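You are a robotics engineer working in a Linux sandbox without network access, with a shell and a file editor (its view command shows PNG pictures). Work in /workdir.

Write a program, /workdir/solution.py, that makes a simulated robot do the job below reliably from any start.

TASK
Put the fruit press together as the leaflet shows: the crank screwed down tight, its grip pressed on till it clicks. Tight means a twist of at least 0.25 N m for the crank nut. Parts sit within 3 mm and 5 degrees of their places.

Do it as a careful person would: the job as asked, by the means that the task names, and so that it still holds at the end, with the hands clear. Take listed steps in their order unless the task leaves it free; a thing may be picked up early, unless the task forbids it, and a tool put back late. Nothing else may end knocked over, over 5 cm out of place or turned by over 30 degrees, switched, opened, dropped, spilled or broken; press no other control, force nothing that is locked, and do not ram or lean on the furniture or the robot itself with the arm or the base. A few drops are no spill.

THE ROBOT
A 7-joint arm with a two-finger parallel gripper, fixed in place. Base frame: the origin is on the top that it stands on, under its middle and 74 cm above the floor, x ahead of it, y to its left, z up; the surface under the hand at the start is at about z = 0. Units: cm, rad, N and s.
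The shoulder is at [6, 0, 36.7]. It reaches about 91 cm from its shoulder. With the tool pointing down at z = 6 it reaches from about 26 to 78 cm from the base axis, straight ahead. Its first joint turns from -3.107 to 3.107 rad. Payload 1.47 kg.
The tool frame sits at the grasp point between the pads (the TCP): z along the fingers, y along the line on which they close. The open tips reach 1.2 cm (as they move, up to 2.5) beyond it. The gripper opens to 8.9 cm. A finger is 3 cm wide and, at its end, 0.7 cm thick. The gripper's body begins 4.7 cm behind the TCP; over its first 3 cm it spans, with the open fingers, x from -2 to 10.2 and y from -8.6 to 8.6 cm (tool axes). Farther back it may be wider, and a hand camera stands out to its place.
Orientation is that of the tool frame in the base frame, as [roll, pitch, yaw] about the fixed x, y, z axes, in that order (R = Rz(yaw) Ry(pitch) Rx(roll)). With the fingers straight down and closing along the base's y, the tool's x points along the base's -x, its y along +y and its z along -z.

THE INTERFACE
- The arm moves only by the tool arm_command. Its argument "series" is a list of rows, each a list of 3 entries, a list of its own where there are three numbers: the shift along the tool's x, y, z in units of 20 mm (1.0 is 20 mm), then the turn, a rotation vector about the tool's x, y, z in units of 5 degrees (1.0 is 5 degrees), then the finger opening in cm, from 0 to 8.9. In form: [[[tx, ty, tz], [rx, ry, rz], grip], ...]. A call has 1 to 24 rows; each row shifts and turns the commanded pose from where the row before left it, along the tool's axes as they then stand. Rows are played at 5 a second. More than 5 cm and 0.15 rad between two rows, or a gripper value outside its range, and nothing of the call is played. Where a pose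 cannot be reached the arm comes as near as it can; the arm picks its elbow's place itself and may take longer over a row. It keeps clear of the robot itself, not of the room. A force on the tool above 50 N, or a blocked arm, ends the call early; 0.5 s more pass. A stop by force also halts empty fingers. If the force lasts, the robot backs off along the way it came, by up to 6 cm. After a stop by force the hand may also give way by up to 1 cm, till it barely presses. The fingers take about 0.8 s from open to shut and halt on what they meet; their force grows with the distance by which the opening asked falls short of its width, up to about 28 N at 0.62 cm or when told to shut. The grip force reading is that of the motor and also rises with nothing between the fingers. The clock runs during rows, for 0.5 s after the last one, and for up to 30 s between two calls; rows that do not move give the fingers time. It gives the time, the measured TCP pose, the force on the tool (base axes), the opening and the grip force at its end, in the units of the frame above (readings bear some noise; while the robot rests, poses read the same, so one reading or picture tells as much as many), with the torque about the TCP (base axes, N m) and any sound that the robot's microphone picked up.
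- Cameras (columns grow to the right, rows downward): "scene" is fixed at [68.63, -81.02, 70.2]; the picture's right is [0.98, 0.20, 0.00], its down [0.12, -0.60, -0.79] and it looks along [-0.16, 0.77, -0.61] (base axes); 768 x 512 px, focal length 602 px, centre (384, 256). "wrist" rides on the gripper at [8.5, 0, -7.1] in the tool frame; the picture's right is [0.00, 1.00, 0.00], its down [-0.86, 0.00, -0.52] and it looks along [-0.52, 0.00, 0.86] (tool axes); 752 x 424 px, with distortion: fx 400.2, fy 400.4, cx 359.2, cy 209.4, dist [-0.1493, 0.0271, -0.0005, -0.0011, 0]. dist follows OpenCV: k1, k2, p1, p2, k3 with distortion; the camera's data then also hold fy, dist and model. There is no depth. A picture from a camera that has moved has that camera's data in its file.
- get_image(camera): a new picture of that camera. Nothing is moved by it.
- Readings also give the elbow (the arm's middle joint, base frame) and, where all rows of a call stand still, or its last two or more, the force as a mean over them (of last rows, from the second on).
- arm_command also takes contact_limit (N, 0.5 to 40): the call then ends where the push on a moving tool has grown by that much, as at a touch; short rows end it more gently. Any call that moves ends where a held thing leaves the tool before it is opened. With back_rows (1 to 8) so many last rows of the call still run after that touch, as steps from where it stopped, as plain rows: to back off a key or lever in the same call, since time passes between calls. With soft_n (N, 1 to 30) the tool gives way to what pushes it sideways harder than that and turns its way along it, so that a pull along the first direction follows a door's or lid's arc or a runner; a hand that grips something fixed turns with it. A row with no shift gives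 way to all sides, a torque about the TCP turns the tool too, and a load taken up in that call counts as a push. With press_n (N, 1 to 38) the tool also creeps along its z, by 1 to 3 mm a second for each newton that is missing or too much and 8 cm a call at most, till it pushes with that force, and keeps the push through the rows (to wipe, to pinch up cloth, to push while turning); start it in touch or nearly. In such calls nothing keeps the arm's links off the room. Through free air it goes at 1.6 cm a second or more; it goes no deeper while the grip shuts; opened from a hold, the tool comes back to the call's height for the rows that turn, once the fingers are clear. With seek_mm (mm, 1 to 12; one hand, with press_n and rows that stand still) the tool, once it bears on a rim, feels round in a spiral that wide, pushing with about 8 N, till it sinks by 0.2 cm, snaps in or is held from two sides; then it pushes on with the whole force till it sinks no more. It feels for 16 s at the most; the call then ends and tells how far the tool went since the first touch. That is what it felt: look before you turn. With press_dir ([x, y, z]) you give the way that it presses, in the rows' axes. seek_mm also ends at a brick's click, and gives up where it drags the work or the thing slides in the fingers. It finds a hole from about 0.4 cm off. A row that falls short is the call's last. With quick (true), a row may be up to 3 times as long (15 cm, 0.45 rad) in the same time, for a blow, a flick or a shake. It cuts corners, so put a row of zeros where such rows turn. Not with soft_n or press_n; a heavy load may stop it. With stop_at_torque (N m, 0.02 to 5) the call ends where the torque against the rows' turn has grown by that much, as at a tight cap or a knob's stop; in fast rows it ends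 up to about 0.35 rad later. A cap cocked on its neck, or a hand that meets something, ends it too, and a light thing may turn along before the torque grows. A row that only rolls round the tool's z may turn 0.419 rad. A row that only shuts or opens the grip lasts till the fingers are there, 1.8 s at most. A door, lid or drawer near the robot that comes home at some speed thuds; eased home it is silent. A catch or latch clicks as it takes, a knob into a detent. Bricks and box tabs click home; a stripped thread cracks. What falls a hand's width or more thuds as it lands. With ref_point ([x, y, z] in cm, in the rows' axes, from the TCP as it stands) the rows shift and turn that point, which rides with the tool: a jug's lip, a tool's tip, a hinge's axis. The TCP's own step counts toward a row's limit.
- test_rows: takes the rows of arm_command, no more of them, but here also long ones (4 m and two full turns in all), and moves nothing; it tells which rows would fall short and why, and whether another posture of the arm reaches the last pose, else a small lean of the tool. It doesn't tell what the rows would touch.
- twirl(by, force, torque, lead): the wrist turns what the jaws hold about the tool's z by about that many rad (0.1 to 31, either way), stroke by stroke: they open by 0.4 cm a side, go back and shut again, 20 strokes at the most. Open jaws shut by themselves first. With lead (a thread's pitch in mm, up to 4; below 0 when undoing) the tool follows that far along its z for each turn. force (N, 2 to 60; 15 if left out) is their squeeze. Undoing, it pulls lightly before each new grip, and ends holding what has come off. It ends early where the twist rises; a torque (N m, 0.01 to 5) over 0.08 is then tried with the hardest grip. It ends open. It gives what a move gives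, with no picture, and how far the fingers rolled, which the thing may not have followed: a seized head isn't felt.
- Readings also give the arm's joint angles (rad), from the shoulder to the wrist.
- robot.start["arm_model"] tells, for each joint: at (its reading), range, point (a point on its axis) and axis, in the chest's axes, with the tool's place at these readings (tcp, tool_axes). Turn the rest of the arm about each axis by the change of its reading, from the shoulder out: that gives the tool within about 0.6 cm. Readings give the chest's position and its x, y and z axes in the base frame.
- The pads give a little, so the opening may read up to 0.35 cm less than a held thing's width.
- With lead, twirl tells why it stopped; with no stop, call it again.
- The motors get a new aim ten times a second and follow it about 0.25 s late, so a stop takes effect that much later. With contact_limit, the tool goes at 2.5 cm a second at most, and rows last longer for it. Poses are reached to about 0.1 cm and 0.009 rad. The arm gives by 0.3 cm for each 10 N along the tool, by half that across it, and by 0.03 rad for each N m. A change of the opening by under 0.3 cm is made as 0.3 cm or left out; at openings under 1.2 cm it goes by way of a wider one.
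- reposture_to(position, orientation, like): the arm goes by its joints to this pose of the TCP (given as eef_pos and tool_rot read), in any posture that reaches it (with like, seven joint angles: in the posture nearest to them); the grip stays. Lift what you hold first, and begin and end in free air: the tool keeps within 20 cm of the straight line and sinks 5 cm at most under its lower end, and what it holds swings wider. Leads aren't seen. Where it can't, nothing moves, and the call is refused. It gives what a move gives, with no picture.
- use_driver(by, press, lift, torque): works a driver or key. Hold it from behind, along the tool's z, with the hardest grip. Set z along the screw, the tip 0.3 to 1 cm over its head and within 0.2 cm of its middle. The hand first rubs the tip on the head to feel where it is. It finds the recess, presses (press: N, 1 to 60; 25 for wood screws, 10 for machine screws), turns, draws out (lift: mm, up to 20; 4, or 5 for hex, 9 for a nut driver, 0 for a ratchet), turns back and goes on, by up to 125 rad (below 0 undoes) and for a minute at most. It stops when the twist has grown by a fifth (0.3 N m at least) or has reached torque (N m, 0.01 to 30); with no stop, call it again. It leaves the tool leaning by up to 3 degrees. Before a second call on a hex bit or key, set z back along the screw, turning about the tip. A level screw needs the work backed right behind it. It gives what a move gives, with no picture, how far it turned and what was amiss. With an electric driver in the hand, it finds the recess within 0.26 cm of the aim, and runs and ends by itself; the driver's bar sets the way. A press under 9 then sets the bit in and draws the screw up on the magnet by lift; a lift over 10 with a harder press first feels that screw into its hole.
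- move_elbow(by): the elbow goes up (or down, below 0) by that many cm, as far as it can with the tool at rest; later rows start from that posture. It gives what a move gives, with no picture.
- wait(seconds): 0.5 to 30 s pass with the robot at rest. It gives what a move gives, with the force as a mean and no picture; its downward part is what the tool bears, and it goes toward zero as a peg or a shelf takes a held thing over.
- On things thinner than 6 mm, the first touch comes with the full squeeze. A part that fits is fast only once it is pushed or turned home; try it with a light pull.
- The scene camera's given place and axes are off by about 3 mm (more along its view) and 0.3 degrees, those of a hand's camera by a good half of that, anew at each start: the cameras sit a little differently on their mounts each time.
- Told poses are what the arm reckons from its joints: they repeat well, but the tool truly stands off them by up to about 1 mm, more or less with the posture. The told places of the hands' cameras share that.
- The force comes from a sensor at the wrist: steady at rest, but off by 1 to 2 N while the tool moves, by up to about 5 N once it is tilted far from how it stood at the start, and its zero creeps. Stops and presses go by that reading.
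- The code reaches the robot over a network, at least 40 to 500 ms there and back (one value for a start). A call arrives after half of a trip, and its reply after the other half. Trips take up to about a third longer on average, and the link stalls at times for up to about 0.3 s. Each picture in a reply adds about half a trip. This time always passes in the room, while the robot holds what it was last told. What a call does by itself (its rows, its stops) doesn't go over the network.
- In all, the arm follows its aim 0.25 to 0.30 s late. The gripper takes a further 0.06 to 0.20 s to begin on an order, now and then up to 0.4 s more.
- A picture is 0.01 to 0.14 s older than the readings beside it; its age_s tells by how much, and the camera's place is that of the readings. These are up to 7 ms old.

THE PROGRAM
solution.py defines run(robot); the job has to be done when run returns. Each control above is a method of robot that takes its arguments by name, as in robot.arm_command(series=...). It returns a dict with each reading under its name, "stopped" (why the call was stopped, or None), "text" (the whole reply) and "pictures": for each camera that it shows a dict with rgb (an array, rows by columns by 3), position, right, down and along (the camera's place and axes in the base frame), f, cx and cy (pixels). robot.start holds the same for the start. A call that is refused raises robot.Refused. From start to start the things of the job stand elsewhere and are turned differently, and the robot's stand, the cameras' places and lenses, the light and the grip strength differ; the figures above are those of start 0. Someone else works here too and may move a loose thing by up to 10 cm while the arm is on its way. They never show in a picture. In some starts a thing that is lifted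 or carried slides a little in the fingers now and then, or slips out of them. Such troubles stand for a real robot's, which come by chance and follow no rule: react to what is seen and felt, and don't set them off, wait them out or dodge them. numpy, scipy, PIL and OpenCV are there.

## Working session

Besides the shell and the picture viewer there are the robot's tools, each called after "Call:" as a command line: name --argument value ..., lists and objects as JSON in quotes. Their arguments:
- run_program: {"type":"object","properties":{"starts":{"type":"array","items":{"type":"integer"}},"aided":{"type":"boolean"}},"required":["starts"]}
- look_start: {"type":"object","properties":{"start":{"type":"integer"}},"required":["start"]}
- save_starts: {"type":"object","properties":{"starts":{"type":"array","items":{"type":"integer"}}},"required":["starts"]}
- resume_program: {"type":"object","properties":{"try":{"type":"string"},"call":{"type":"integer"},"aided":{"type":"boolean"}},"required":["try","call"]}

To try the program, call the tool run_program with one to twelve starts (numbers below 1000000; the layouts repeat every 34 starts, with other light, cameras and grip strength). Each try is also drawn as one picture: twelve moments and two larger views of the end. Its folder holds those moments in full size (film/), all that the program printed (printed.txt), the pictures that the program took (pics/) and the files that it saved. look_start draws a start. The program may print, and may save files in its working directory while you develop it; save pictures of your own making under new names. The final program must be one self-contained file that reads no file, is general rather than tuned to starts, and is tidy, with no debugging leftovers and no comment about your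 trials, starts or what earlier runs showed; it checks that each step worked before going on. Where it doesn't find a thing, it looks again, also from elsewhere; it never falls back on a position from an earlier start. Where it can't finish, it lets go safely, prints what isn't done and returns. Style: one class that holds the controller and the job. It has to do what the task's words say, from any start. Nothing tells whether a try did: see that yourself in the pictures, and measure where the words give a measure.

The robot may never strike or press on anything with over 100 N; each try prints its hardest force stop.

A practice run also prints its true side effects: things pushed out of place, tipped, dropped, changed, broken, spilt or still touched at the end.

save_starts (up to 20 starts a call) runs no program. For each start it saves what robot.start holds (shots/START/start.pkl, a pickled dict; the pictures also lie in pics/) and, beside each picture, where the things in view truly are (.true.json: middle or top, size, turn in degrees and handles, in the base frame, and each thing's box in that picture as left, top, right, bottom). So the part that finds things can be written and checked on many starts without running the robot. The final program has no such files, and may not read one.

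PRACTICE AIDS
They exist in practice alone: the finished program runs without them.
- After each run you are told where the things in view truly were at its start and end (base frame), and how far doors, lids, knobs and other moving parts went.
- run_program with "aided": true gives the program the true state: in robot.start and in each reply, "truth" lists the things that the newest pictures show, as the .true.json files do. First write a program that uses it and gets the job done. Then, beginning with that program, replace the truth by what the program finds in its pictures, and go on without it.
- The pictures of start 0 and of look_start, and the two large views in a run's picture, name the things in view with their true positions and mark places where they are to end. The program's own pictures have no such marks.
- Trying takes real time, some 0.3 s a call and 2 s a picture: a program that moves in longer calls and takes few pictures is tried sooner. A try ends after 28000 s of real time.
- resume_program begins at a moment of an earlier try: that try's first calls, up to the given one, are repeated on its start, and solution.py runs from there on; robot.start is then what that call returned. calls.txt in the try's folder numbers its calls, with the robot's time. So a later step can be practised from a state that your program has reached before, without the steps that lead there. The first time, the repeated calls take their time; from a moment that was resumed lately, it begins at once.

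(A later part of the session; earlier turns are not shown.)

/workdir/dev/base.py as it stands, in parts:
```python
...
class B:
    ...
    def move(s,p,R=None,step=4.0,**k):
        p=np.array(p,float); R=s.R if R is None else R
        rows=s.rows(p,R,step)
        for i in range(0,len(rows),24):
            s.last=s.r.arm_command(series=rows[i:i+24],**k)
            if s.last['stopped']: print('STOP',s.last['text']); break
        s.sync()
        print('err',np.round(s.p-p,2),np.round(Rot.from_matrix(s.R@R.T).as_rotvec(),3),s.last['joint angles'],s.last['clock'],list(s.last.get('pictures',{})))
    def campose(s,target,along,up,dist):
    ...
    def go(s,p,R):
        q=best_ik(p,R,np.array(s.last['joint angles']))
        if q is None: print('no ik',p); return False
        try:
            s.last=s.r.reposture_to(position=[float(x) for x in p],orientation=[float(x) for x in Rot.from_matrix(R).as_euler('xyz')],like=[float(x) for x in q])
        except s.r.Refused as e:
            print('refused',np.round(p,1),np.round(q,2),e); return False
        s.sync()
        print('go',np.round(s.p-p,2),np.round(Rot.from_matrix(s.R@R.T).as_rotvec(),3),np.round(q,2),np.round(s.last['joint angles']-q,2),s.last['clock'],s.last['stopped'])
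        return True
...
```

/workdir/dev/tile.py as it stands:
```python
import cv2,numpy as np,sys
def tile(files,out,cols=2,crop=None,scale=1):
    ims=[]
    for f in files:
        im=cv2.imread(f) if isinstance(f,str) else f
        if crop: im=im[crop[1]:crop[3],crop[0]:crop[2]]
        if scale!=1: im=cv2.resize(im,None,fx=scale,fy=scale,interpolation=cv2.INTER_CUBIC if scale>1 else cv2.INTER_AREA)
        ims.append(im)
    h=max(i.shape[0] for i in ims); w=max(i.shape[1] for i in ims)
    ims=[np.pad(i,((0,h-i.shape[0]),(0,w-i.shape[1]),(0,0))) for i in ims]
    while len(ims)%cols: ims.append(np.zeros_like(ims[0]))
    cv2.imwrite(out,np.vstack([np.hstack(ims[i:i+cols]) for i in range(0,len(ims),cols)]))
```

View /workdir/dev/b.png

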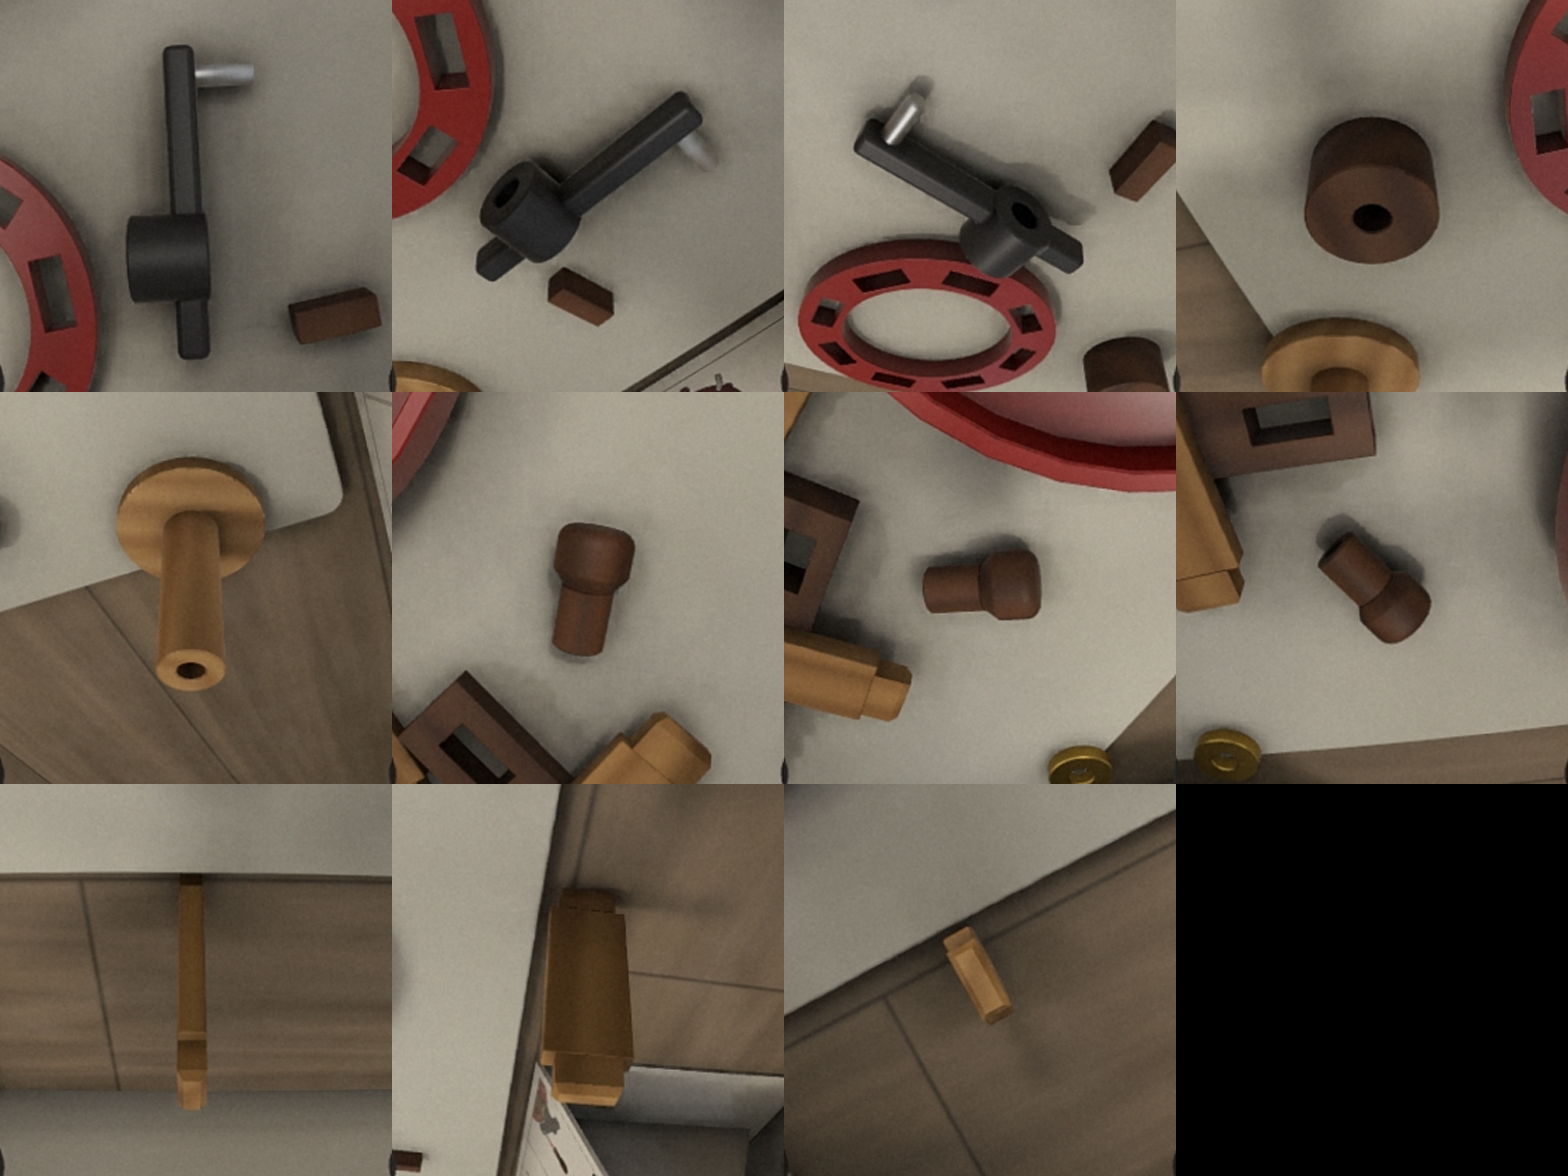

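```bash
cd /workdir/dev; cat > meas.py <<'E'
import pickle,numpy as np,cv2
from scipy.spatial.transform import Rotation as Rot
from tile import tile
def load(path):
    g,p,r=pickle.load(open(path+'.pkl','rb')); pic=list(g['pictures'].values())[0]
    pic['tp']=np.array(p); pic['tR']=Rot.from_euler('xyz',r).as_matrix(); pic['truth']=g.get('truth'); return pic
def proj(c,P):
    d=np.asarray(P,float)-c['position']; z=d@c['along']; x=d@c['right']/z; y=d@c['down']/z
    if 'dist' in c:
        k1,k2,p1,p2,_=c['dist']; r2=x*x+y*y; f=1+k1*r2+k2*r2*r2
        x,y=x*f+2*p1*x*y+p2*(r2+2*x*x),y*f+p1*(r2+2*y*y)+2*p2*x*y
    return np.stack([c['f']*x+c['cx'],c.get('fy',c['f'])*y+c['cy']],-1)
def rect(c,o,ex,ey,xr,yr,s=30,grid=1,gain=1.0):
    xs=np.arange(xr[0],xr[1],1/s); ys=np.arange(yr[0],yr[1],1/s)
    P=np.array(o)+xs[None,:,None]*np.array(ex)+ys[:,None,None]*np.array(ey)
    uv=proj(c,P).astype(np.float32)-0.5
    im=cv2.remap(c['rgb'][:,:,::-1],uv[...,0],uv[...,1],cv2.INTER_CUBIC)
    im=(255*(im/255.)**gain).astype(np.uint8); ov=im.copy()
    if grid:
        for x in np.arange(np.ceil(xr[0]/grid)*grid,xr[1],grid):
            i=int(round((x-xr[0])*s)); cv2.line(ov,(i,0),(i,im.shape[0]),(255,255,0) if abs(x)>1e-6 else (0,0,255),1)
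            if abs(x/2-round(x/2))<1e-6: cv2.putText(im,f'{x:g}',(i+1,10),0,.35,(0,255,255))
        for y in np.arange(np.ceil(yr[0]/grid)*grid,yr[1],grid):
            i=int(round((y-yr[0])*s)); cv2.line(ov,(0,i),(im.shape[1],i),(255,255,0) if abs(y)>1e-6 else (0,0,255),1)
            if abs(y/2-round(y/2))<1e-6: cv2.putText(im,f'{y:g}',(1,i+10),0,.35,(0,255,255))
    return cv2.addWeighted(im,.75,ov,.25,0)
E
python3 - <<'E'
from meas import *
d='../runs/006_start1/'
ims=[]
for i in (1,2,3,5,0,7):
    c=load(d+f'hand{i}'); R=c['tR']
    ex=R[:,1] if i not in (0,7) else R[:,0]
    ims.append(rect(c,c['tp'],ex,R[:,2],(-13,13),(-22,4),19,gain=.7))
tile(ims,'a.png',3)
E
```

```text
(no output)
```

View /workdir/dev/a.png

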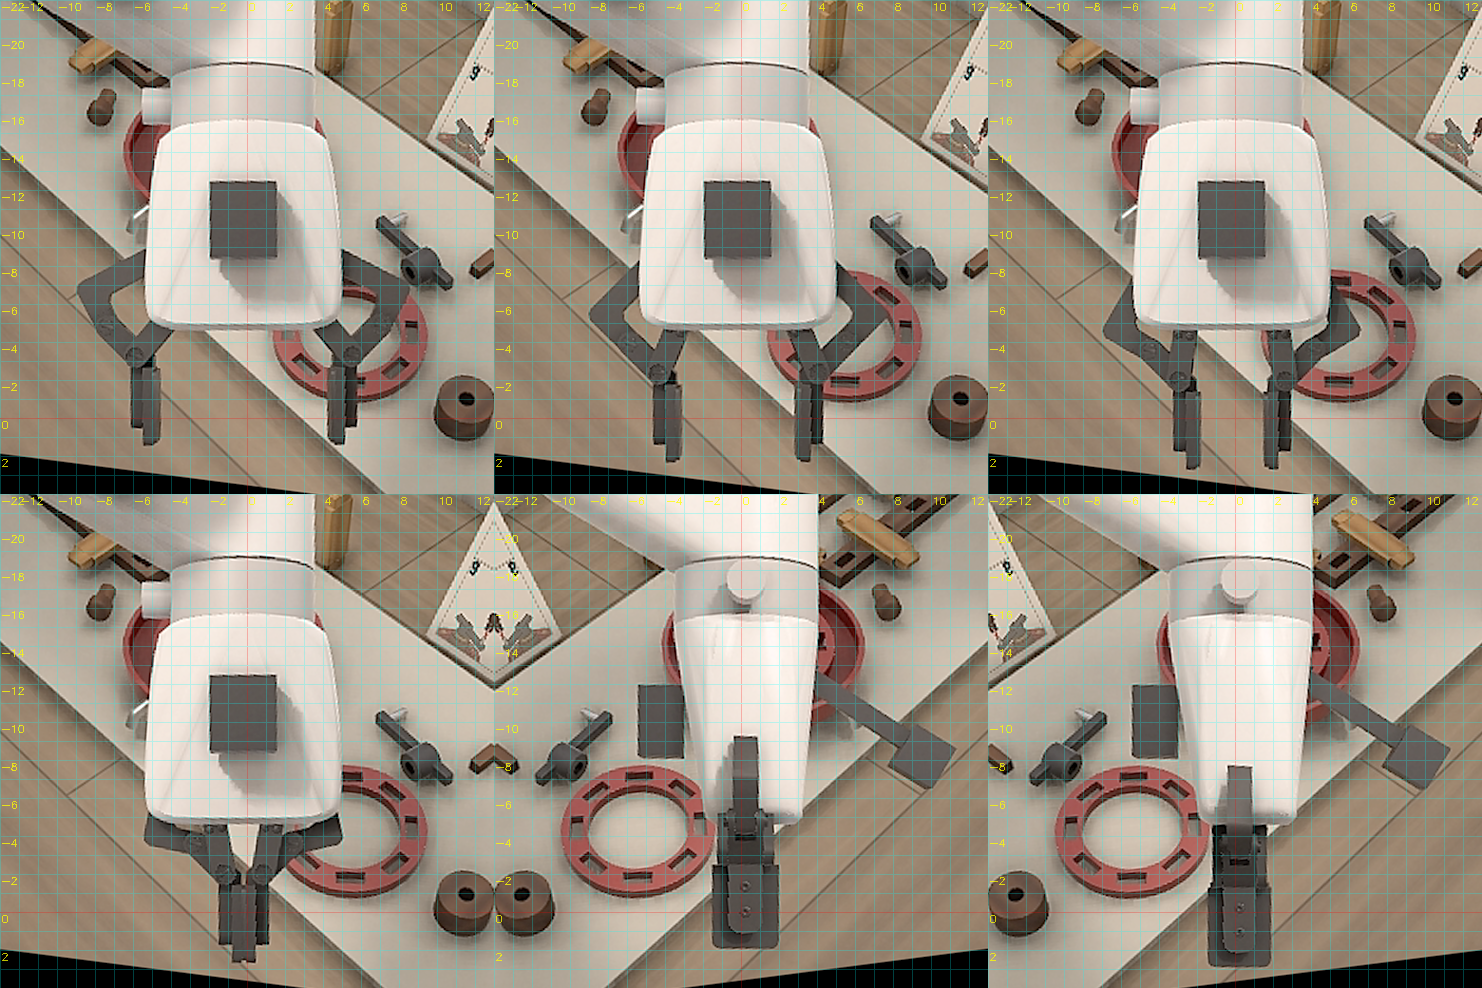

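```bash
cd /workdir/dev; python3 - <<'E'
from meas import *
d='../runs/006_start1/'
z=np.array([0,0,1.])
def side(c,o,xr,zr,s):
    v=np.array(o)-c['position']; v[2]=0; v/=np.linalg.norm(v); ex=np.cross(v,z)
    return rect(c,[o[0],o[1],0],ex,-z,xr,(-zr[1],-zr[0]),s,gain=.7)
u=np.array([1,-1,0])/2**.5; v=np.array([1,1,0])/2**.5
pan=np.array([41.5,-0.85,0])
ims=[rect(load(d+'pan0'),pan+z*6.2,u,-v,(-11,11),(-11,11),25,gain=.7), side(load(d+'pan3'),pan,(-11,11),(0,22),25), side(load(d+'pan4'),pan,(-3,3),(15,21.5),85),
 rect(load(d+'ring0'),[54.5,-18.4,2.6],u,-v,(-7.5,7.5),(-7.5,7.5),36,gain=.7), side(load(d+'plunger2'),[76.9,-21,0],(-7,7),(-1,14),36)]
a=np.radians(46);ims.append(rect(load(d+'st1'),[53.4,18.2,0],[np.cos(a),np.sin(a),0],-z,(-4,4),(-11.5,1),44,gain=.6))
tile(ims,'a.png',3)
E
```

```text
(no output)
```

View /workdir/dev/a.png

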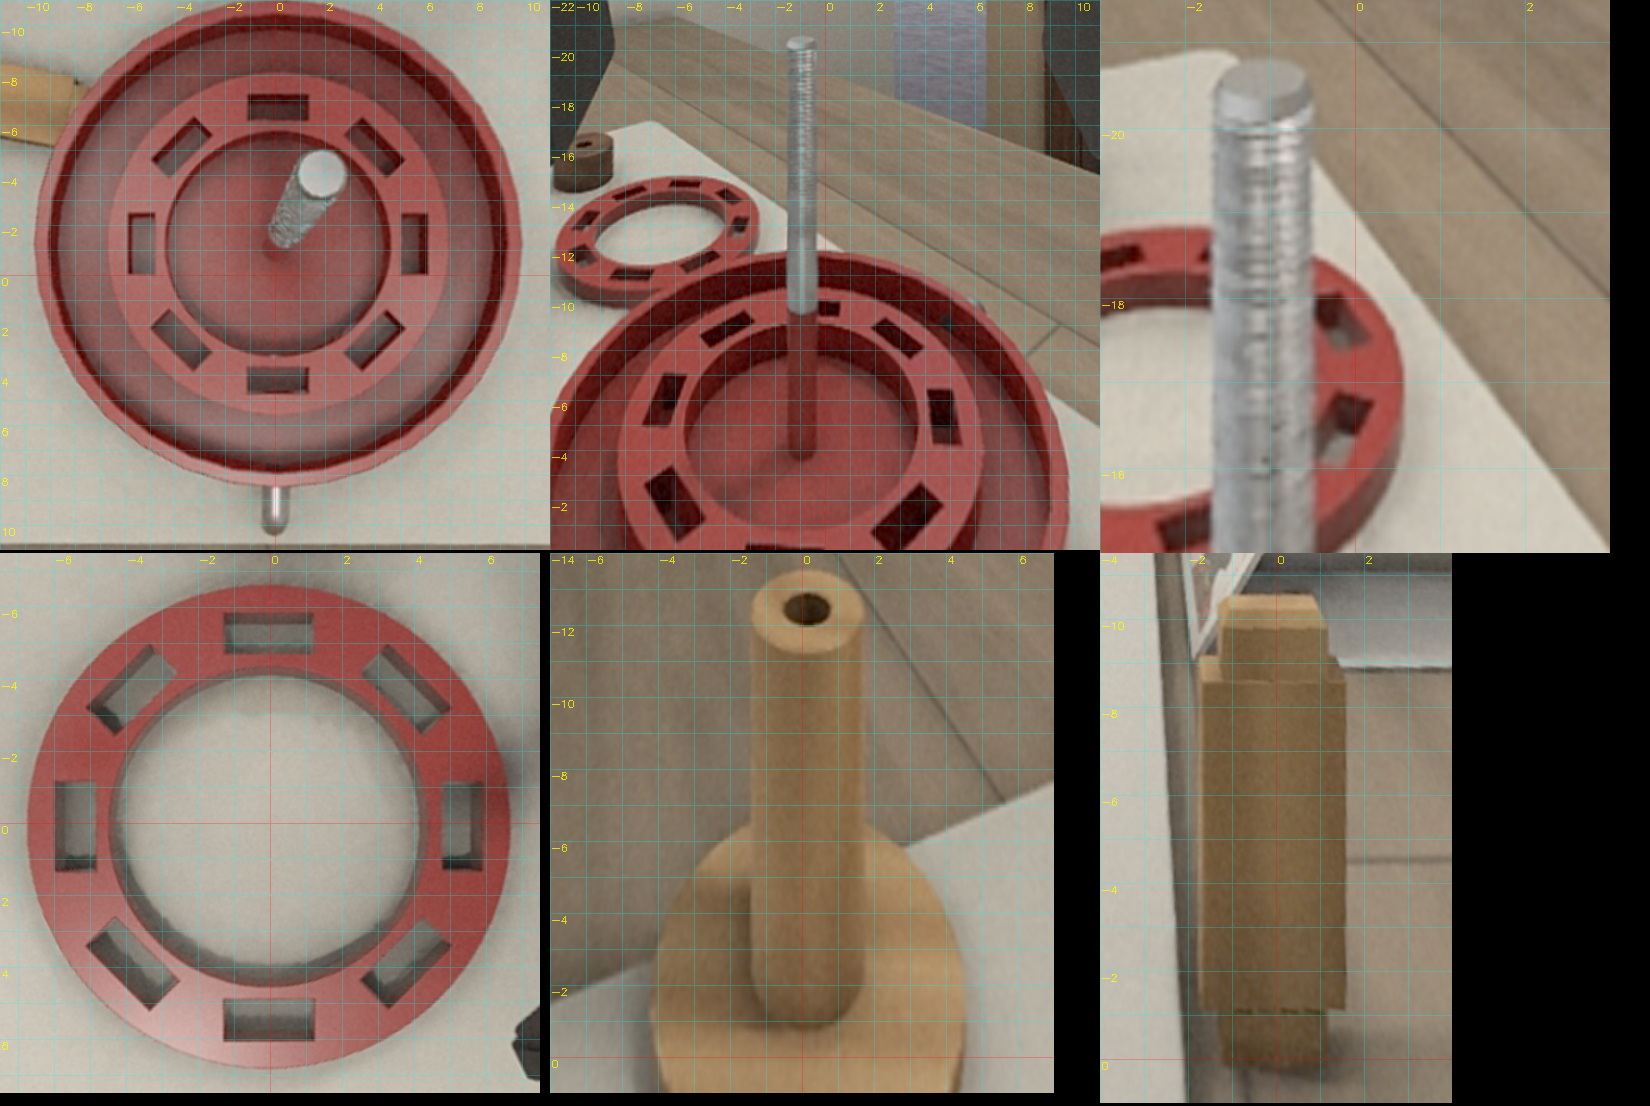

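```bash
cd /workdir/dev; python3 - <<'E'
from meas import *
d='../runs/006_start1/'
z=np.array([0,0,1.])
def h(a): a=np.radians(a); return np.array([np.cos(a),np.sin(a),0])
def side(c,o,xr,zr,s):
    v=np.array(o)-c['position']; v[2]=0; v/=np.linalg.norm(v); ex=np.cross(v,z)
    return rect(c,[o[0],o[1],0],ex,-z,xr,(-zr[1],-zr[0]),s,gain=.6)
ims=[rect(load(d+'nut0'),[60.7,-9,2.7],h(126),h(36),(-6,6),(-3.3,3.3),60,grid=.5,gain=.5),rect(load(d+'nut1'),[60.7,-9,2.7],h(126),h(36),(-6,6),(-3.3,3.3),60,grid=.5,gain=.5)]
a=rect(load(d+'grip0'),[29.2,9.3,2.6],h(154),h(64),(-3,3),(-3.3,3.3),60,grid=.5,gain=.5)
b=rect(load(d+'st0'),[53.4,18.2,0],h(136),-z,(-3,3),(-12,-5.4),60,grid=.5,gain=.6)
ims.append(np.hstack([a,b]))
a=side(load(d+'spacer2'),[63.9,-26.3,0],(-3,3),(0,6.6),60)
b=rect(load(d+'st2'),[53.4,18.2,10.5],h(46),h(-44),(-3,3),(-3.3,3.3),60,grid=.5,gain=.7)
ims.append(np.hstack([a,b]))
tile(ims,'a.png',2)
E
```

```text
(no output)
```

View /workdir/dev/a.png

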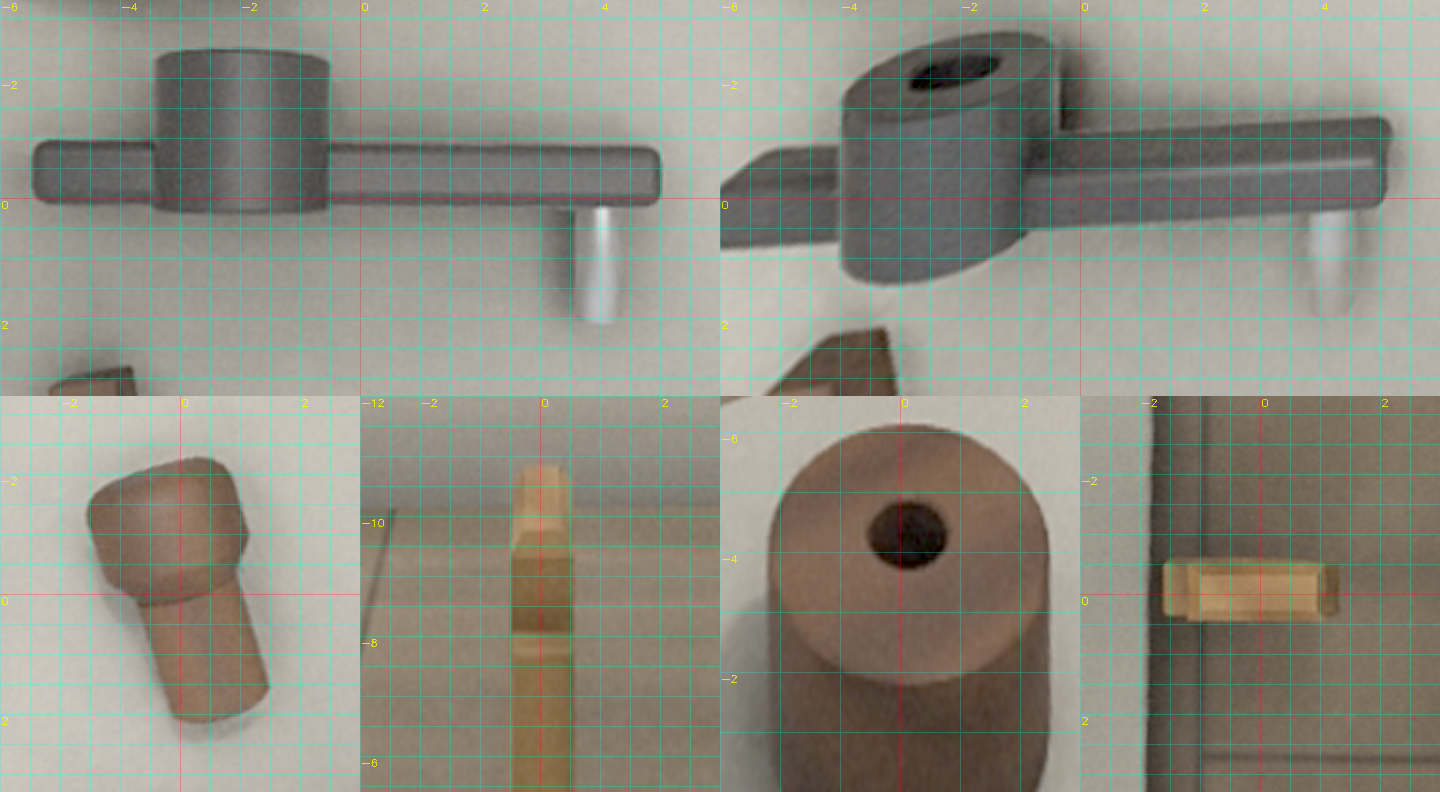

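```bash
mkdir -p /workdir/src; cd /workdir/src; cat > 10_geometry.py <<'E'
"""Puts the fruit press together: eight staves, ring, plunger, spacer, washer, crank nut and grip.

Every part is found by fitting its shape to pictures, is measured again in the fingers, is put on under
force control and is then looked at in its place. Lengths are in cm, poses are 4 x 4 matrices.
"""
from types import SimpleNamespace as Record

import cv2
import numpy as np
from scipy.optimize import least_squares
from scipy.spatial import ConvexHull
from scipy.spatial.transform import Rotation

# ---------------------------------------------------------------------------------------------- geometry

X, Y, Z = np.eye(3)
DEG = np.pi / 180


def norm(v):
    return np.sqrt((v * v).sum(-1))


def unit(v):
    v = np.asarray(v, float)
    return v / (norm(v)[..., None] + 1e-12)


def spin(angle, axis):
    """Rotations by an angle, or an array of angles, about the axis with the given index."""
    angle = np.asarray(angle, float)
    i, j = (axis + 1) % 3, (axis + 2) % 3
    rot = np.zeros(angle.shape + (3, 3))
    rot[..., axis, axis] = 1
    rot[..., i, i] = rot[..., j, j] = np.cos(angle)
    rot[..., j, i] = np.sin(angle)
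    rot[..., i, j] = -np.sin(angle)
    return rot


def from_vector(vector):
    return Rotation.from_rotvec(vector).as_matrix()


def to_vector(rot):
    return Rotation.from_matrix(rot).as_rotvec()


def swing(a, b):
    """The least rotation that takes direction a to direction b."""
    axis = np.cross(a, b)
    return from_vector(unit(axis) * np.arctan2(norm(axis), np.dot(a, b)))


def pose(place=(0, 0, 0), rot=np.eye(3)):
    place, rot = np.asarray(place, float), np.asarray(rot, float)
    out = np.zeros(np.broadcast_shapes(place.shape[:-1], rot.shape[:-2]) + (4, 4))
    out[..., :3, :3], out[..., :3, 3], out[..., 3, 3] = rot, place, 1
    return out


def turned(angle, axis=2):
    return pose(rot=spin(angle, axis))


def inverse(frame):
    rot = np.swapaxes(frame[..., :3, :3], -1, -2)
    return pose(-(rot @ frame[..., :3, 3:])[..., 0], rot)


def apply(frame, points):
    """Points (n, 3) as seen from outside a frame, or from outside each frame of a stack."""
    return points @ np.swapaxes(frame[..., :3, :3], -1, -2) + frame[..., None, :3, 3]


def shifted(frame, shift):
    out = np.array(frame)
    out[..., :3, 3] += shift
    return out


def nudged(frame, step):
    """A frame shifted by step[:3] and turned about its origin by step[3:], both in the outer axes."""
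    return pose(frame[..., :3, 3] + step[..., :3], from_vector(step[..., 3:]) @ frame[..., :3, :3])


def difference(frame, origin):
    """The step that nudges origin to frame."""
    return np.concatenate([frame[:3, 3] - origin[:3, 3], to_vector(frame[:3, :3] @ origin[:3, :3].T)])


def angle_between(a, b):
    return float(np.arccos(np.clip(np.dot(unit(a), unit(b)), -1, 1)))


def heading(angle):
    angle = np.asarray(angle, float)
    return np.stack([np.cos(angle), np.sin(angle), 0 * angle], -1)


def grid(*axes):
    return np.stack(np.meshgrid(*axes, indexing="ij"), -1).reshape(-1, len(axes)).astype(float)


def spaced(low, high, gap):
    return np.linspace(low, high, max(2, int(np.ceil((high - low) / gap - 1e-9)) + 1))


E
cat > 30_shapes.py <<'E'
# ------------------------------------------------------------------------------------------------ shapes

CREASE, SMOOTH = 0, 1


def box(xs, ys, zs):
    return grid(xs, ys, zs)


def lathe(profile, sides=40, centre=(0, 0, 0)):
    """Corners of a convex solid of revolution with the given (radius, height) profile."""
    ring = heading(np.arange(sides) * 2 * np.pi / sides)
    return np.concatenate([ring * r + Z * z for r, z in profile]) + centre


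def solid(corners):
    """A convex solid: its corners, its planes and its edges with the normals of both faces."""
    hull = ConvexHull(corners)
    edges = []
    for i, (face, neighbours) in enumerate(zip(hull.simplices, hull.neighbors)):
        for k, j in enumerate(neighbours):
            n1, n2 = hull.equations[i, :3], hull.equations[j, :3]
            if j > i and n1 @ n2 < 1 - 1e-7:
                a, b = corners[np.delete(face, k)]
                edges.append((a, b, n1, n2, CREASE if n1 @ n2 < 0.8 else SMOOTH))
    centre = (corners.min(0) + corners.max(0)) / 2
    return Record(corners=corners, planes=np.unique(hull.equations.round(6), axis=0), edges=edges,
                  centre=centre, radius=norm(corners - centre).max())


def outline(corners, normal):
    """Edges of a closed line on a face; they are seen whenever that face is."""
    return [(a, b, normal, normal, CREASE) for a, b in zip(corners, np.roll(corners, -1, 0))]


def circle(radius, height, normal=Z, sides=24):
    return outline(lathe([(radius, height)], sides), normal)


def rectangle(frame, length, width, normal=Z):
    corners = np.array([[-1, -1, 0], [1, -1, 0], [1, 1, 0], [-1, 1, 0]]) * [length / 2, width / 2, 0]
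    return outline(apply(frame, corners), normal)


def shape(bodies, lines=(), gap=0.3):
    """Sample points on the edges of a union of convex solids, and on further lines."""
    solids = [solid(corners) for corners in bodies]
    rows = []
    for owner, edges in [(s, s.edges) for s in solids] + [(None, lines)]:
        others = [s for s in solids if owner is not None and s is not owner]
        for a, b, n1, n2, kind in edges:
            count = max(1, int(round(norm(b - a) / gap)))
            for point in a + (b - a) * (np.arange(count)[:, None] + 0.5) / count:
                if all((s.planes[:, :3] @ point + s.planes[:, 3]).max() > 0.02 for s in others):
                    rows.append(np.concatenate([point, unit(b - a), n1, n2, [kind, norm(b - a) / count]]))
    rows = np.array(rows)
    return Record(solids=solids, points=rows[:, :3], tangents=rows[:, 3:6], n1=rows[:, 6:9], n2=rows[:, 9:12],
                  crease=rows[:, 12] == CREASE, length=rows[:, 13])


E
cat > 40_vision.py <<'E'
# ------------------------------------------------------------------------------------------------ pictures


def project(view, points):
    """Pixels and depths of points in a picture."""
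    local = (points - view.frame[:3, 3]) @ view.frame[:3, :3]
    depth = local[..., 2]
    near = np.maximum(depth, 0.5)
    x, y = np.clip(local[..., 0] / near, -3, 3), np.clip(local[..., 1] / near, -3, 3)
    k1, k2, p1, p2, k3 = view.dist
    r2 = x * x + y * y
    radial = 1 + r2 * (k1 + r2 * (k2 + r2 * k3))
    u = x * radial + 2 * p1 * x * y + p2 * (r2 + 2 * x * x)
    v = y * radial + p1 * (r2 + 2 * y * y) + 2 * p2 * x * y
    return np.stack([u * view.focal[0] + view.centre[0], v * view.focal[1] + view.centre[1]], -1), depth


def in_picture(view, pixels, depth, border=3):
    height, width = view.rgb.shape[:2]
    u, v = pixels[..., 0], pixels[..., 1]
    return (depth > 1) & (u > border) & (v > border) & (u < width - 1 - border) & (v < height - 1 - border)


def sample(image, pixels):
    """Bilinear values of an image at an array of pixels of any shape."""
    flat = pixels.reshape(-1, 2).astype(np.float32)
    count = len(flat)
    flat = np.concatenate([flat, np.zeros((-count % 1024 or 1024, 2), np.float32)]).reshape(-1, 1024, 2)
    values = cv2.remap(image, flat, None, cv2.INTER_LINEAR, borderMode=cv2.BORDER_REPLICATE)
    return values.reshape((-1,) + image.shape[2:])[:count].reshape(pixels.shape[:-1] + image.shape[2:])


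def make_view(picture):
    """A picture with its camera, and its brightness and two hues on logarithmic scales."""
    rot = Rotation.from_matrix(np.array([picture["right"], picture["down"], picture["along"]]).T).as_matrix()
    rgb = np.asarray(picture["rgb"])
    log = np.log(cv2.GaussianBlur(rgb.astype(np.float32), (0, 0), 0.7) + 12)
    tones = np.dstack([log.mean(2), log[..., 0] - log[..., 1], log[..., 1] - log[..., 2]])
    return Record(rgb=rgb, tones=tones, frame=pose(picture["position"], rot),
                  focal=np.array([picture["f"], picture.get("fy", picture["f"])]),
                  centre=np.array([picture["cx"], picture["cy"]]) - 0.5,
                  dist=np.asarray(picture.get("dist", np.zeros(5)), float), masks={}, screens=[], tool=None)


def hidden(points, eye, solids, frame):
    """Which points the solids, standing at frame, hide from the eye."""
    back = inverse(frame)
    points, eye = apply(back, points), apply(back, eye[None])[0]
    rays = eye - points
    reach = norm(rays)
    rays = rays / reach[:, None]
    out = np.zeros(len(points), bool)
    for body in solids:
        offset = body.centre - points
        along = np.clip((offset * rays).sum(1), 0, reach)
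        near = np.flatnonzero(~out & (norm(offset - rays * along[:, None]) < body.radius))
        if len(near):
            gaps = points[near] @ body.planes[:, :3].T + body.planes[:, 3] + 0.015
            rates = rays[near] @ body.planes[:, :3].T
            meets = -gaps / np.where(np.abs(rates) < 1e-9, 1e-9, rates)
            enter = np.where(rates <= -1e-9, meets, 0).max(1)
            leave = np.where(rates > -1e-9, meets, np.inf).min(1)
            out[near] = np.maximum(enter, 0) < np.minimum(leave, reach[near])
    return out


def visible_edges(model, frame, view, screens=()):
    """The edge points of a shape that a picture should show, with their pixels and normals."""
    eye = view.frame[:3, 3]
    sight = unit(apply(inverse(frame), eye[None]) - model.points)
    f1, f2 = (sight * model.n1).sum(1), (sight * model.n2).sum(1)
    contour = (f1 > 0) != (f2 > 0)
    index = np.flatnonzero(contour | (model.crease & (np.minimum(f1, f2) > 0.2)))
    points = apply(frame, model.points[index])
    pixels, depth = project(view, points)
    shown = ~hidden(points, eye, model.solids, frame)
    whole = model.length[index][shown].sum()
    shown &= in_picture(view, pixels, depth)
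    for solids, place in list(view.screens) + list(screens):
        if shown.any():
            shown[shown] = ~hidden(points[shown], eye, solids, place)
    index, points, pixels, depth = index[shown], points[shown], pixels[shown], depth[shown]
    along = project(view, points + 0.02 * model.tangents[index] @ frame[:3, :3].T)[0] - pixels
    normals = unit(along[:, ::-1] * [1, -1])
    outward = project(view, points + 0.02 * (model.n1 + model.n2)[index] @ frame[:3, :3].T)[0] - pixels
    normals *= np.where((normals * outward).sum(1) < 0, -1, 1)[:, None]
    return Record(index=index, points=points, pixels=pixels, normals=normals, contour=contour[index], depth=depth,
                  weight=np.minimum(norm(along) * 50 * model.length[index] / 4, 1.0),
                  share=model.length[index].sum() / max(whole, 1e-6))


def find_edges(view, edges, window, mask=None):
    """How far along its normal the picture's nearest clear edge lies from each point, and how clear it is."""
    steps = np.arange(-np.ceil(window) - 2, np.ceil(window) + 2.1)
    line = edges.pixels[:, None] + steps[:, None] * edges.normals[:, None]
    side = edges.normals[:, None, ::-1] * [1, -1]
    tones = sum(sample(view.tones, line + k * side) for k in (-1.2, 0, 1.2)) / 3 * [1, 1.4, 1.4]
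    slope = norm(tones[:, 2:] - tones[:, :-2]) / 2
    middle = slope[:, 1:-1]
    peak = (middle >= slope[:, :-2]) & (middle > slope[:, 2:])
    clear = np.clip((middle - 0.008) / 0.03, 0, 1) * peak
    merit = clear * (0.6 + 0.4 * np.minimum(middle / 0.15, 1))
    if mask is not None:
        member = sample(mask, line)
        inner, outer = member[:, :-4], member[:, 4:]
        leaving = 0.3 + 0.3 * inner + 1.2 * np.maximum(inner - outer, 0) - 0.3 * np.maximum(outer - inner, 0)
        merit *= np.where(edges.contour[:, None], leaving, 0.3 + 0.7 * np.maximum(inner, outer))
    best = (merit * np.exp(-(steps[2:-2] / window) ** 2)).argmax(1)
    rows = np.arange(len(best))
    left, top, right = slope[rows, best], slope[rows, best + 1], slope[rows, best + 2]
    fine = np.clip(0.5 * (left - right) / np.minimum(left - 2 * top + right, -1e-9), -0.5, 0.5)
    return steps[2:-2][best] + fine, clear[rows, best]


def stiffness(shifts, turns, axes=np.eye(3)):
    """A prior's information matrix from its spreads (cm, rad) along and about the given axes."""
    out = np.zeros((6, 6))
    out[:3, :3] = axes @ np.diag(np.broadcast_to(shifts, 3) ** -2.0) @ axes.T
    out[3:, 3:] = axes @ np.diag(np.broadcast_to(turns, 3) ** -2.0) @ axes.T
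    return out


def fit(model, frame, views, colour=None, windows=(8, 6, 4, 3, 2, 2, 1.5), prior=None, screens=()):
    """Moves a shape onto the edges in the pictures. A prior is a pose with its information matrix."""
    anchor, hold = prior or (frame, stiffness(3.0, 1.0))
    for window in windows:
        rows, offsets, weights = [np.zeros((0, 6))], [np.zeros(0)], [np.zeros(0)]
        for view in views:
            edges = visible_edges(model, frame, view, screens)
            if len(edges.index) < 4:
                continue
            offset, clear = find_edges(view, edges, window, colour and colour_mask(view, colour))
            moved = project(view, edges.points + 0.01 * np.eye(3)[:, None])[0] - edges.pixels
            gradient = (moved * edges.normals).sum(2).T * 100
            rows.append(np.hstack([gradient, np.cross(edges.points - frame[:3, 3], gradient)]))
            offsets.append(offset)
            weights.append(clear * edges.weight * np.where(edges.contour | (not model.solids), 1, 0.5))
        rows, offsets, weights = np.concatenate(rows), np.concatenate(offsets), np.concatenate(weights)
        step, away = np.zeros(6), difference(frame, anchor)
        damping = stiffness(0.1 * window, 0.04 * window)
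        for scale in (window, 0.5 * window, 0.35 * window):
            robust = weights / (1 + ((offsets - rows @ step) / scale) ** 2) ** 2 / max(0.3 * window, 0.7) ** 2
            information = rows.T @ (rows * robust[:, None]) + hold
            step = np.linalg.solve(information + damping, rows.T @ (robust * offsets) - hold @ away)
        frame = nudged(frame, step)
    return frame


def support(model, frame, views, colour=None, screens=(), slack=1.5):
    """For each picture, the share of a shape's outline that is in sight, and the share of that which is there."""
    out = []
    for view in views:
        edges = visible_edges(model, frame, view, screens)
        if len(edges.index) < 4:
            out.append((0.0, 0.0))
            continue
        offset, clear = find_edges(view, edges, 2.0)
        found = np.minimum(2 * clear, 1) * np.clip(2 - np.abs(offset) / slack * 1.5, 0, 1)
        if colour:
            mask = colour_mask(view, colour)
            inner, outer = (sample(mask, edges.pixels + k * edges.normals) for k in (-2.5, 2.5))
            found *= np.clip(2 * np.where(edges.contour, inner, np.maximum(inner, outer)), 0, 1)
        weight = edges.weight * np.where(edges.contour | (not model.solids), 1, 0.15)
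        out.append((edges.share, (found * weight).sum() / (weight.sum() + 1e-9)))
    return np.array(out).reshape(-1, 2)


E
cd ../dev; cat > lib.py <<'E'
import glob,os,pickle,sys,time,json
sys.path.insert(0,'/workdir/dev')
from tile import tile
for _f in sorted(glob.glob('/workdir/src/[0-9]*.py')):
    exec(compile(open(_f).read(),_f,'exec'),globals())
np.set_printoptions(precision=3,suppress=True,linewidth=170)
def oldview(path):
    g,p,r=pickle.load(open(path+'.pkl','rb')); v=make_view(list(g['pictures'].values())[0])
    v.tool=pose(p,Rotation.from_euler('xyz',r).as_matrix()); return v
def draw(view,items,scale=2,crop=True,screens=(),pad=25):
    im=cv2.resize(view.rgb[:,:,::-1],None,fx=scale,fy=scale,interpolation=cv2.INTER_CUBIC); im=(255*(im/255.)**.75).astype(np.uint8); allp=[]
    for m,T in items:
        e=visible_edges(m,T,view,screens); allp.append(e.pixels)
        for p,c in zip((e.pixels+.5)*scale-.5,e.contour): cv2.circle(im,(int(p[0]*16),int(p[1]*16)),12,(0,255,0) if c else (255,255,0),-1,cv2.LINE_AA,4)
    allp=np.concatenate(allp) if allp else []
    if crop and len(allp):
        lo=np.maximum((allp.min(0)-pad)*scale,0).astype(int); hi=((allp.max(0)+pad)*scale).astype(int); im=im[lo[1]:hi[1],lo[0]:hi[0]]
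    return im
E
cat > dims.py <<'E'
from lib import *
d='../runs/006_start1/'
def pan_model(p):
    R,sl,sw,ri,ro,rimi,rimo,dz,top=p
    L=sum([rectangle(turned(k*np.pi/4)@pose([0,R,0]),sl,sw) for k in range(8)],[])+circle(ri,0,sides=48)+circle(ro,0,sides=48)+circle(rimi,dz,sides=96)+circle(rimo,dz,sides=96)
    m=shape([],L); return m
vs=[oldview(d+n) for n in 'pan0 pan2 pan3 pan4 pan5'.split()]
p0=np.array([5.45,2.46,1.08,4.5,6.8,9.3,9.8,0.5,0])
def corr(m,T,v,w=2):
    e=visible_edges(m,T,v); o,c=find_edges(v,e,w); return e.index,e.pixels+o[:,None]*e.normals,e.normals,c*e.weight
# ring first
def ring_model(p):
    R,sl,sw,ri,ro=p
    return shape([],sum([rectangle(turned(k*np.pi/4)@pose([0,R,0]),sl,sw) for k in range(8)],[])+circle(ri,0,sides=48)+circle(ro,0,sides=48))
T0=pose([42.43,0,6.2],spin(-np.pi/4,2)); m=ring_model(p0[:5])
for z in (5.6,6.0,6.4,6.8,7.2):
    T=fit(m,shifted(T0,[0,0,z-6.2]),vs); print(z,difference(T,T0),support(m,T,vs)[:,1])
for v in vs:
    T1=fit(m,T,[v],windows=(4,3,2,2)); print(difference(T1,T0),support(m,T1,[v]))
tile([draw(v,[(pan_model(p0),T)],1.6) for v in vs[:4]],'a.png',2)
E
python3 dims.py
```

```text
5.6 [ 0.006  0.023 -0.437  0.012 -0.029 -0.005] [0.685 0.47  0.524 0.509 0.595]
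6.0 [-0.056 -0.056  0.226 -0.007  0.    -0.002] [0.972 0.928 0.893 0.891 0.94 ]
6.4 [-0.056 -0.056  0.226 -0.007  0.    -0.002] [0.972 0.928 0.893 0.891 0.94 ]
6.8 [-0.056 -0.056  0.226 -0.007  0.    -0.002] [0.972 0.929 0.893 0.891 0.94 ]
7.2 [-0.056 -0.056  0.226 -0.007  0.    -0.002] [0.972 0.928 0.893 0.891 0.94 ]
[ 0.008 -0.026  0.253 -0.013  0.009 -0.002] [[1.    0.997]]
[-0.099  0.015  0.201  0.004 -0.003 -0.004] [[1.    0.962]]
[-0.077 -0.097  0.144 -0.003  0.     0.001] [[1.    0.961]]
[-0.046 -0.181  0.209 -0.004  0.002 -0.004] [[0.653 0.982]]
[-0.039 -0.1    0.124  0.005  0.007 -0.002] [[1.    0.956]]
```

```bash
cd /workdir/dev; cat > dims.py <<'E'
from lib import *
import copy
d='../runs/006_start1/'
def slotted(R,sl,sw,ri,ro,z=0): return sum([rectangle(turned(k*np.pi/4)@pose([0,R,z]),sl,sw) for k in range(8)],[])+circle(ri,z,sides=48)+circle(ro,z,sides=48)
def pan_model(p):
    R,sl,sw,ri,ro,rimi,rimo,dz,top,rs=p
    return shape([lathe([(rs,5),(rs,top-.35),(rs-.1,top)])],slotted(R,sl,sw,ri,ro)+circle(rimi,dz,sides=96)+circle(rimo,dz,sides=96),gap=.37)
def ring_model(p): return shape([],slotted(*p),gap=.37)
def cam(v,he):
    w=copy.copy(v); loc=inverse(v.tool)@v.frame; w.frame=v.tool@nudged(loc,he); return w
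def joint(objs,he,fit_he,its=4):
    for it in range(its):
        J=[];r=[];n=6+sum(6+len(o['p']) for o in objs); k=6
        for o in objs:
            m=o['f'](o['p']); dm=[]
            for i in range(len(o['p'])):
                q=o['p'].copy(); q[i]+=1e-4; m2=o['f'](q)
                if len(m2.points)!=len(m.points) or norm(m2.points-m.points).max()>1e-2:
                    from scipy.spatial import cKDTree
                    j=cKDTree(m2.points).query(m.points)[1]; dd=m2.points[j]-m.points; dd[norm(dd)>1e-3]=0
                else: dd=m2.points-m.points
                dm.append(dd/1e-4)
            vs=[cam(v,he) for v in o['v']]
            o['T']=fit(m,o['T'],vs,windows=(5,4,3,2) if it==0 else (2,))
            for v0,v in zip(o['v'],vs):
                e=visible_edges(m,o['T'],v); off,c=find_edges(v,e,2.0)
                g=((project(v,e.points+.01*np.eye(3)[:,None])[0]-e.pixels)*e.normals).sum(2).T*100
                A=np.zeros((len(off),n)); A[:,k:k+3]=g; A[:,k+3:k+6]=np.cross(e.points-o['T'][:3,3],g)
                for i,dd in enumerate(dm): A[:,k+6+i]=(dd[e.index]@o['T'][:3,:3].T*g).sum(1)
                if fit_he:
                    A[:,:3]=-g@v0.tool[:3,:3]; A[:,3:6]=-np.cross(e.points-v.frame[:3,3],g)@v0.tool[:3,:3]
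                w=np.sqrt(c*e.weight/(1+(off/1.)**2)); J.append(A*w[:,None]); r.append(off*w)
            k+=6+len(o['p'])
        J=np.vstack(J); r=np.concatenate(r); lam=np.ones(n)*20; lam[3:6]=1e5
        s=np.linalg.solve(J.T@J+np.diag(lam),J.T@r); he=he+s[:6]; k=6
        for o in objs:
            o['T']=nudged(o['T'],s[k:k+6]); o['p']=o['p']+s[k+6:k+6+len(o['p'])]; k+=6+len(o['p'])
    print('rms',np.sqrt((r**2).mean()),'he',he)
    for o in objs: print(o['n'],o['p'],o['T'][:3,3],to_vector(o['T'][:3,:3]))
    return he
V=lambda s:[oldview(d+n) for n in s.split()]
pan=dict(n='pan',f=pan_model,p=np.array([5.45,2.46,1.08,4.5,6.8,9.3,9.8,0.2,14.2,.6]),T=pose([42.43,0,6.4],spin(-np.pi/4,2)),v=V('pan0 pan2 pan3 pan4 pan5'))
ring=dict(n='ring',f=ring_model,p=np.array([5.45,2.55,1.15,4.5,6.8]),T=pose([54.5,-18.4,2.6],spin(-np.pi/4,2)),v=V('ring0 ring1 ring2 nut2'))
he=joint([pan,ring],np.zeros(6),True,6)
def stave(p):
    a,b,c,hw,tw,ht,ch,cl=p
    return shape([box([-hw,hw],[-ht,ht],[-a,b]),np.vstack([box([-tw,tw],[-ht,ht],[-5.25+cl,5.25-cl]),box([-tw+ch,tw-ch],[-ht+ch,ht-ch],[-5.25,c])])],gap=.27)
st=dict(n='stave',f=stave,p=np.array([3.9,3.75,5.25,1.65,1.2,.5,.2,.4]),T=pose([53.4,18.2,5.25],spin(46*DEG,2)),v=V('st0 st1 st2'))
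def plunger(p):
    R,t,r,H,rh=p
    return shape([lathe([(R,0),(R,t)]),lathe([(r,t-.1),(r,H)])],circle(rh,H),gap=.37)
pl=dict(n='plunger',f=plunger,p=np.array([4.35,1.2,1.55,11.2,.65]),T=pose([76.9,-21,1.4]),v=V('plunger1 plunger2'))
def spacer(p):
    R,H,rh=p
    return shape([lathe([(R,0),(R,H)])],circle(rh,H),gap=.27)
sp=dict(n='spacer',f=spacer,p=np.array([2.4,3,.65]),T=pose([63.9,-26.3,1.4]),v=V('spacer1 spacer2 ring0'))
def nut(p):
    R,H,x0,x1,hy,z0,z1,px,pr,ph,rh=p; c=.15
    bar=np.vstack([box([x0+c,x1-c],[-hy,hy],[z0+c,z1-c]),box([x0+c,x1-c],[-hy+c,hy-c],[z0,z1]),box([x0,x1],[-hy+c,hy-c],[z0+c,z1-c])])
    return shape([lathe([(R,0),(R,H)]),bar,lathe([(pr,z1-.1),(pr,ph)],24,[px,0,0])],circle(rh,H)+circle(rh,0,-Z),gap=.27)
Rn=np.array([heading(126*DEG),np.cross(heading(36*DEG),heading(126*DEG)),heading(36*DEG)]).T
Rn=Rn@spin(-np.sign(Rn[2,1])*0.1,2)
nu=dict(n='nut',f=nut,p=np.array([1.5,2.5,-3.5,7.1,.75,1.45,2.45,6,.38,4.5,.6]),T=pose(np.array([60.7,-9,2.9])-2*Rn[:,0]-2.3*Rn[:,2],Rn),v=V('nut0 nut1 nut2'))
def grip(p):
    rn,z1,R,z2,z3,r4,H=p
    return shape([lathe([(rn,0),(rn,z1+.1)]),lathe([(rn,z1),(R,z2),(R-.03,z3),(r4,H-.1),(r4-.3,H)])],gap=.2)
ax=heading(64*DEG)*-np.cos(9*DEG)+Z*np.sin(9*DEG); ax=from_vector(Z*0.3)@ax
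gr=dict(n='grip',f=grip,p=np.array([.85,2.1,1.3,2.75,3.7,1.1,4.2]),T=pose(np.array([29.2,9.3,2.6])-2.1*ax,swing(Z,ax)),v=V('grip0 grip1 grip2'))
ims=[]
for o in (st,pl,sp,nu,gr):
    joint([o],he,False,6)
    for v in o['v'][:3]:
        im=draw(cam(v,he),[(o['f'](o['p']),o['T'])],3,pad=10); s=min(1,330/max(im.shape[:2])); ims.append(cv2.resize(im,None,fx=s,fy=s,interpolation=cv2.INTER_AREA))
tile(ims,'a.png',5)
E
python3 dims.py
```

```text
rms 0.32948500051386653 he [ 0.216 -0.006 -0.183 -0.001 -0.001  0.002]
pan [ 5.474  2.419  1.016  4.522  6.886  9.131  9.71   0.124 14.155  0.607] [42.361 -0.014  6.311] [ 0.001 -0.    -0.789]
ring [5.478 2.514 1.13  4.537 6.856] [ 54.339 -18.421   2.43 ] [ 0.002  0.001 -0.788]
rms 0.35745743143819997 he [ 0.216 -0.006 -0.183 -0.001 -0.001  0.002]
stave [4.231 3.593 5.154 1.611 1.188 0.481 0.175 0.432] [53.276 18.112  5.24 ] [-0.002  0.005  0.798]
rms 0.34109785950904153 he [ 0.216 -0.006 -0.183 -0.001 -0.001  0.002]
plunger [ 4.322  0.998  1.563 11.01   0.63 ] [ 76.748 -21.068   1.415] [-0.001 -0.    -0.091]
rms 0.30494931170498774 he [ 0.216 -0.006 -0.183 -0.001 -0.001  0.002]
spacer [2.356 2.863 0.649] [ 63.77  -26.371   1.335] [-0.006  0.001  0.008]
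rms 0.4432054971568473 he [ 0.216 -0.006 -0.183 -0.001 -0.001  0.002]
nut [ 1.431  2.522 -3.379  7.03   0.765  1.433  2.359  5.891  0.38   4.393  0.592] [ 59.95  -11.877   2.8  ] [0.725 1.627 1.606]
rms 0.24862031991777558 he [ 0.216 -0.006 -0.183 -0.001 -0.001  0.002]
grip [0.869 2.118 1.275 2.706 3.796 1.053 4.124] [29.394 11.223  2.172] [ 1.413 -0.087 -0.159]
```

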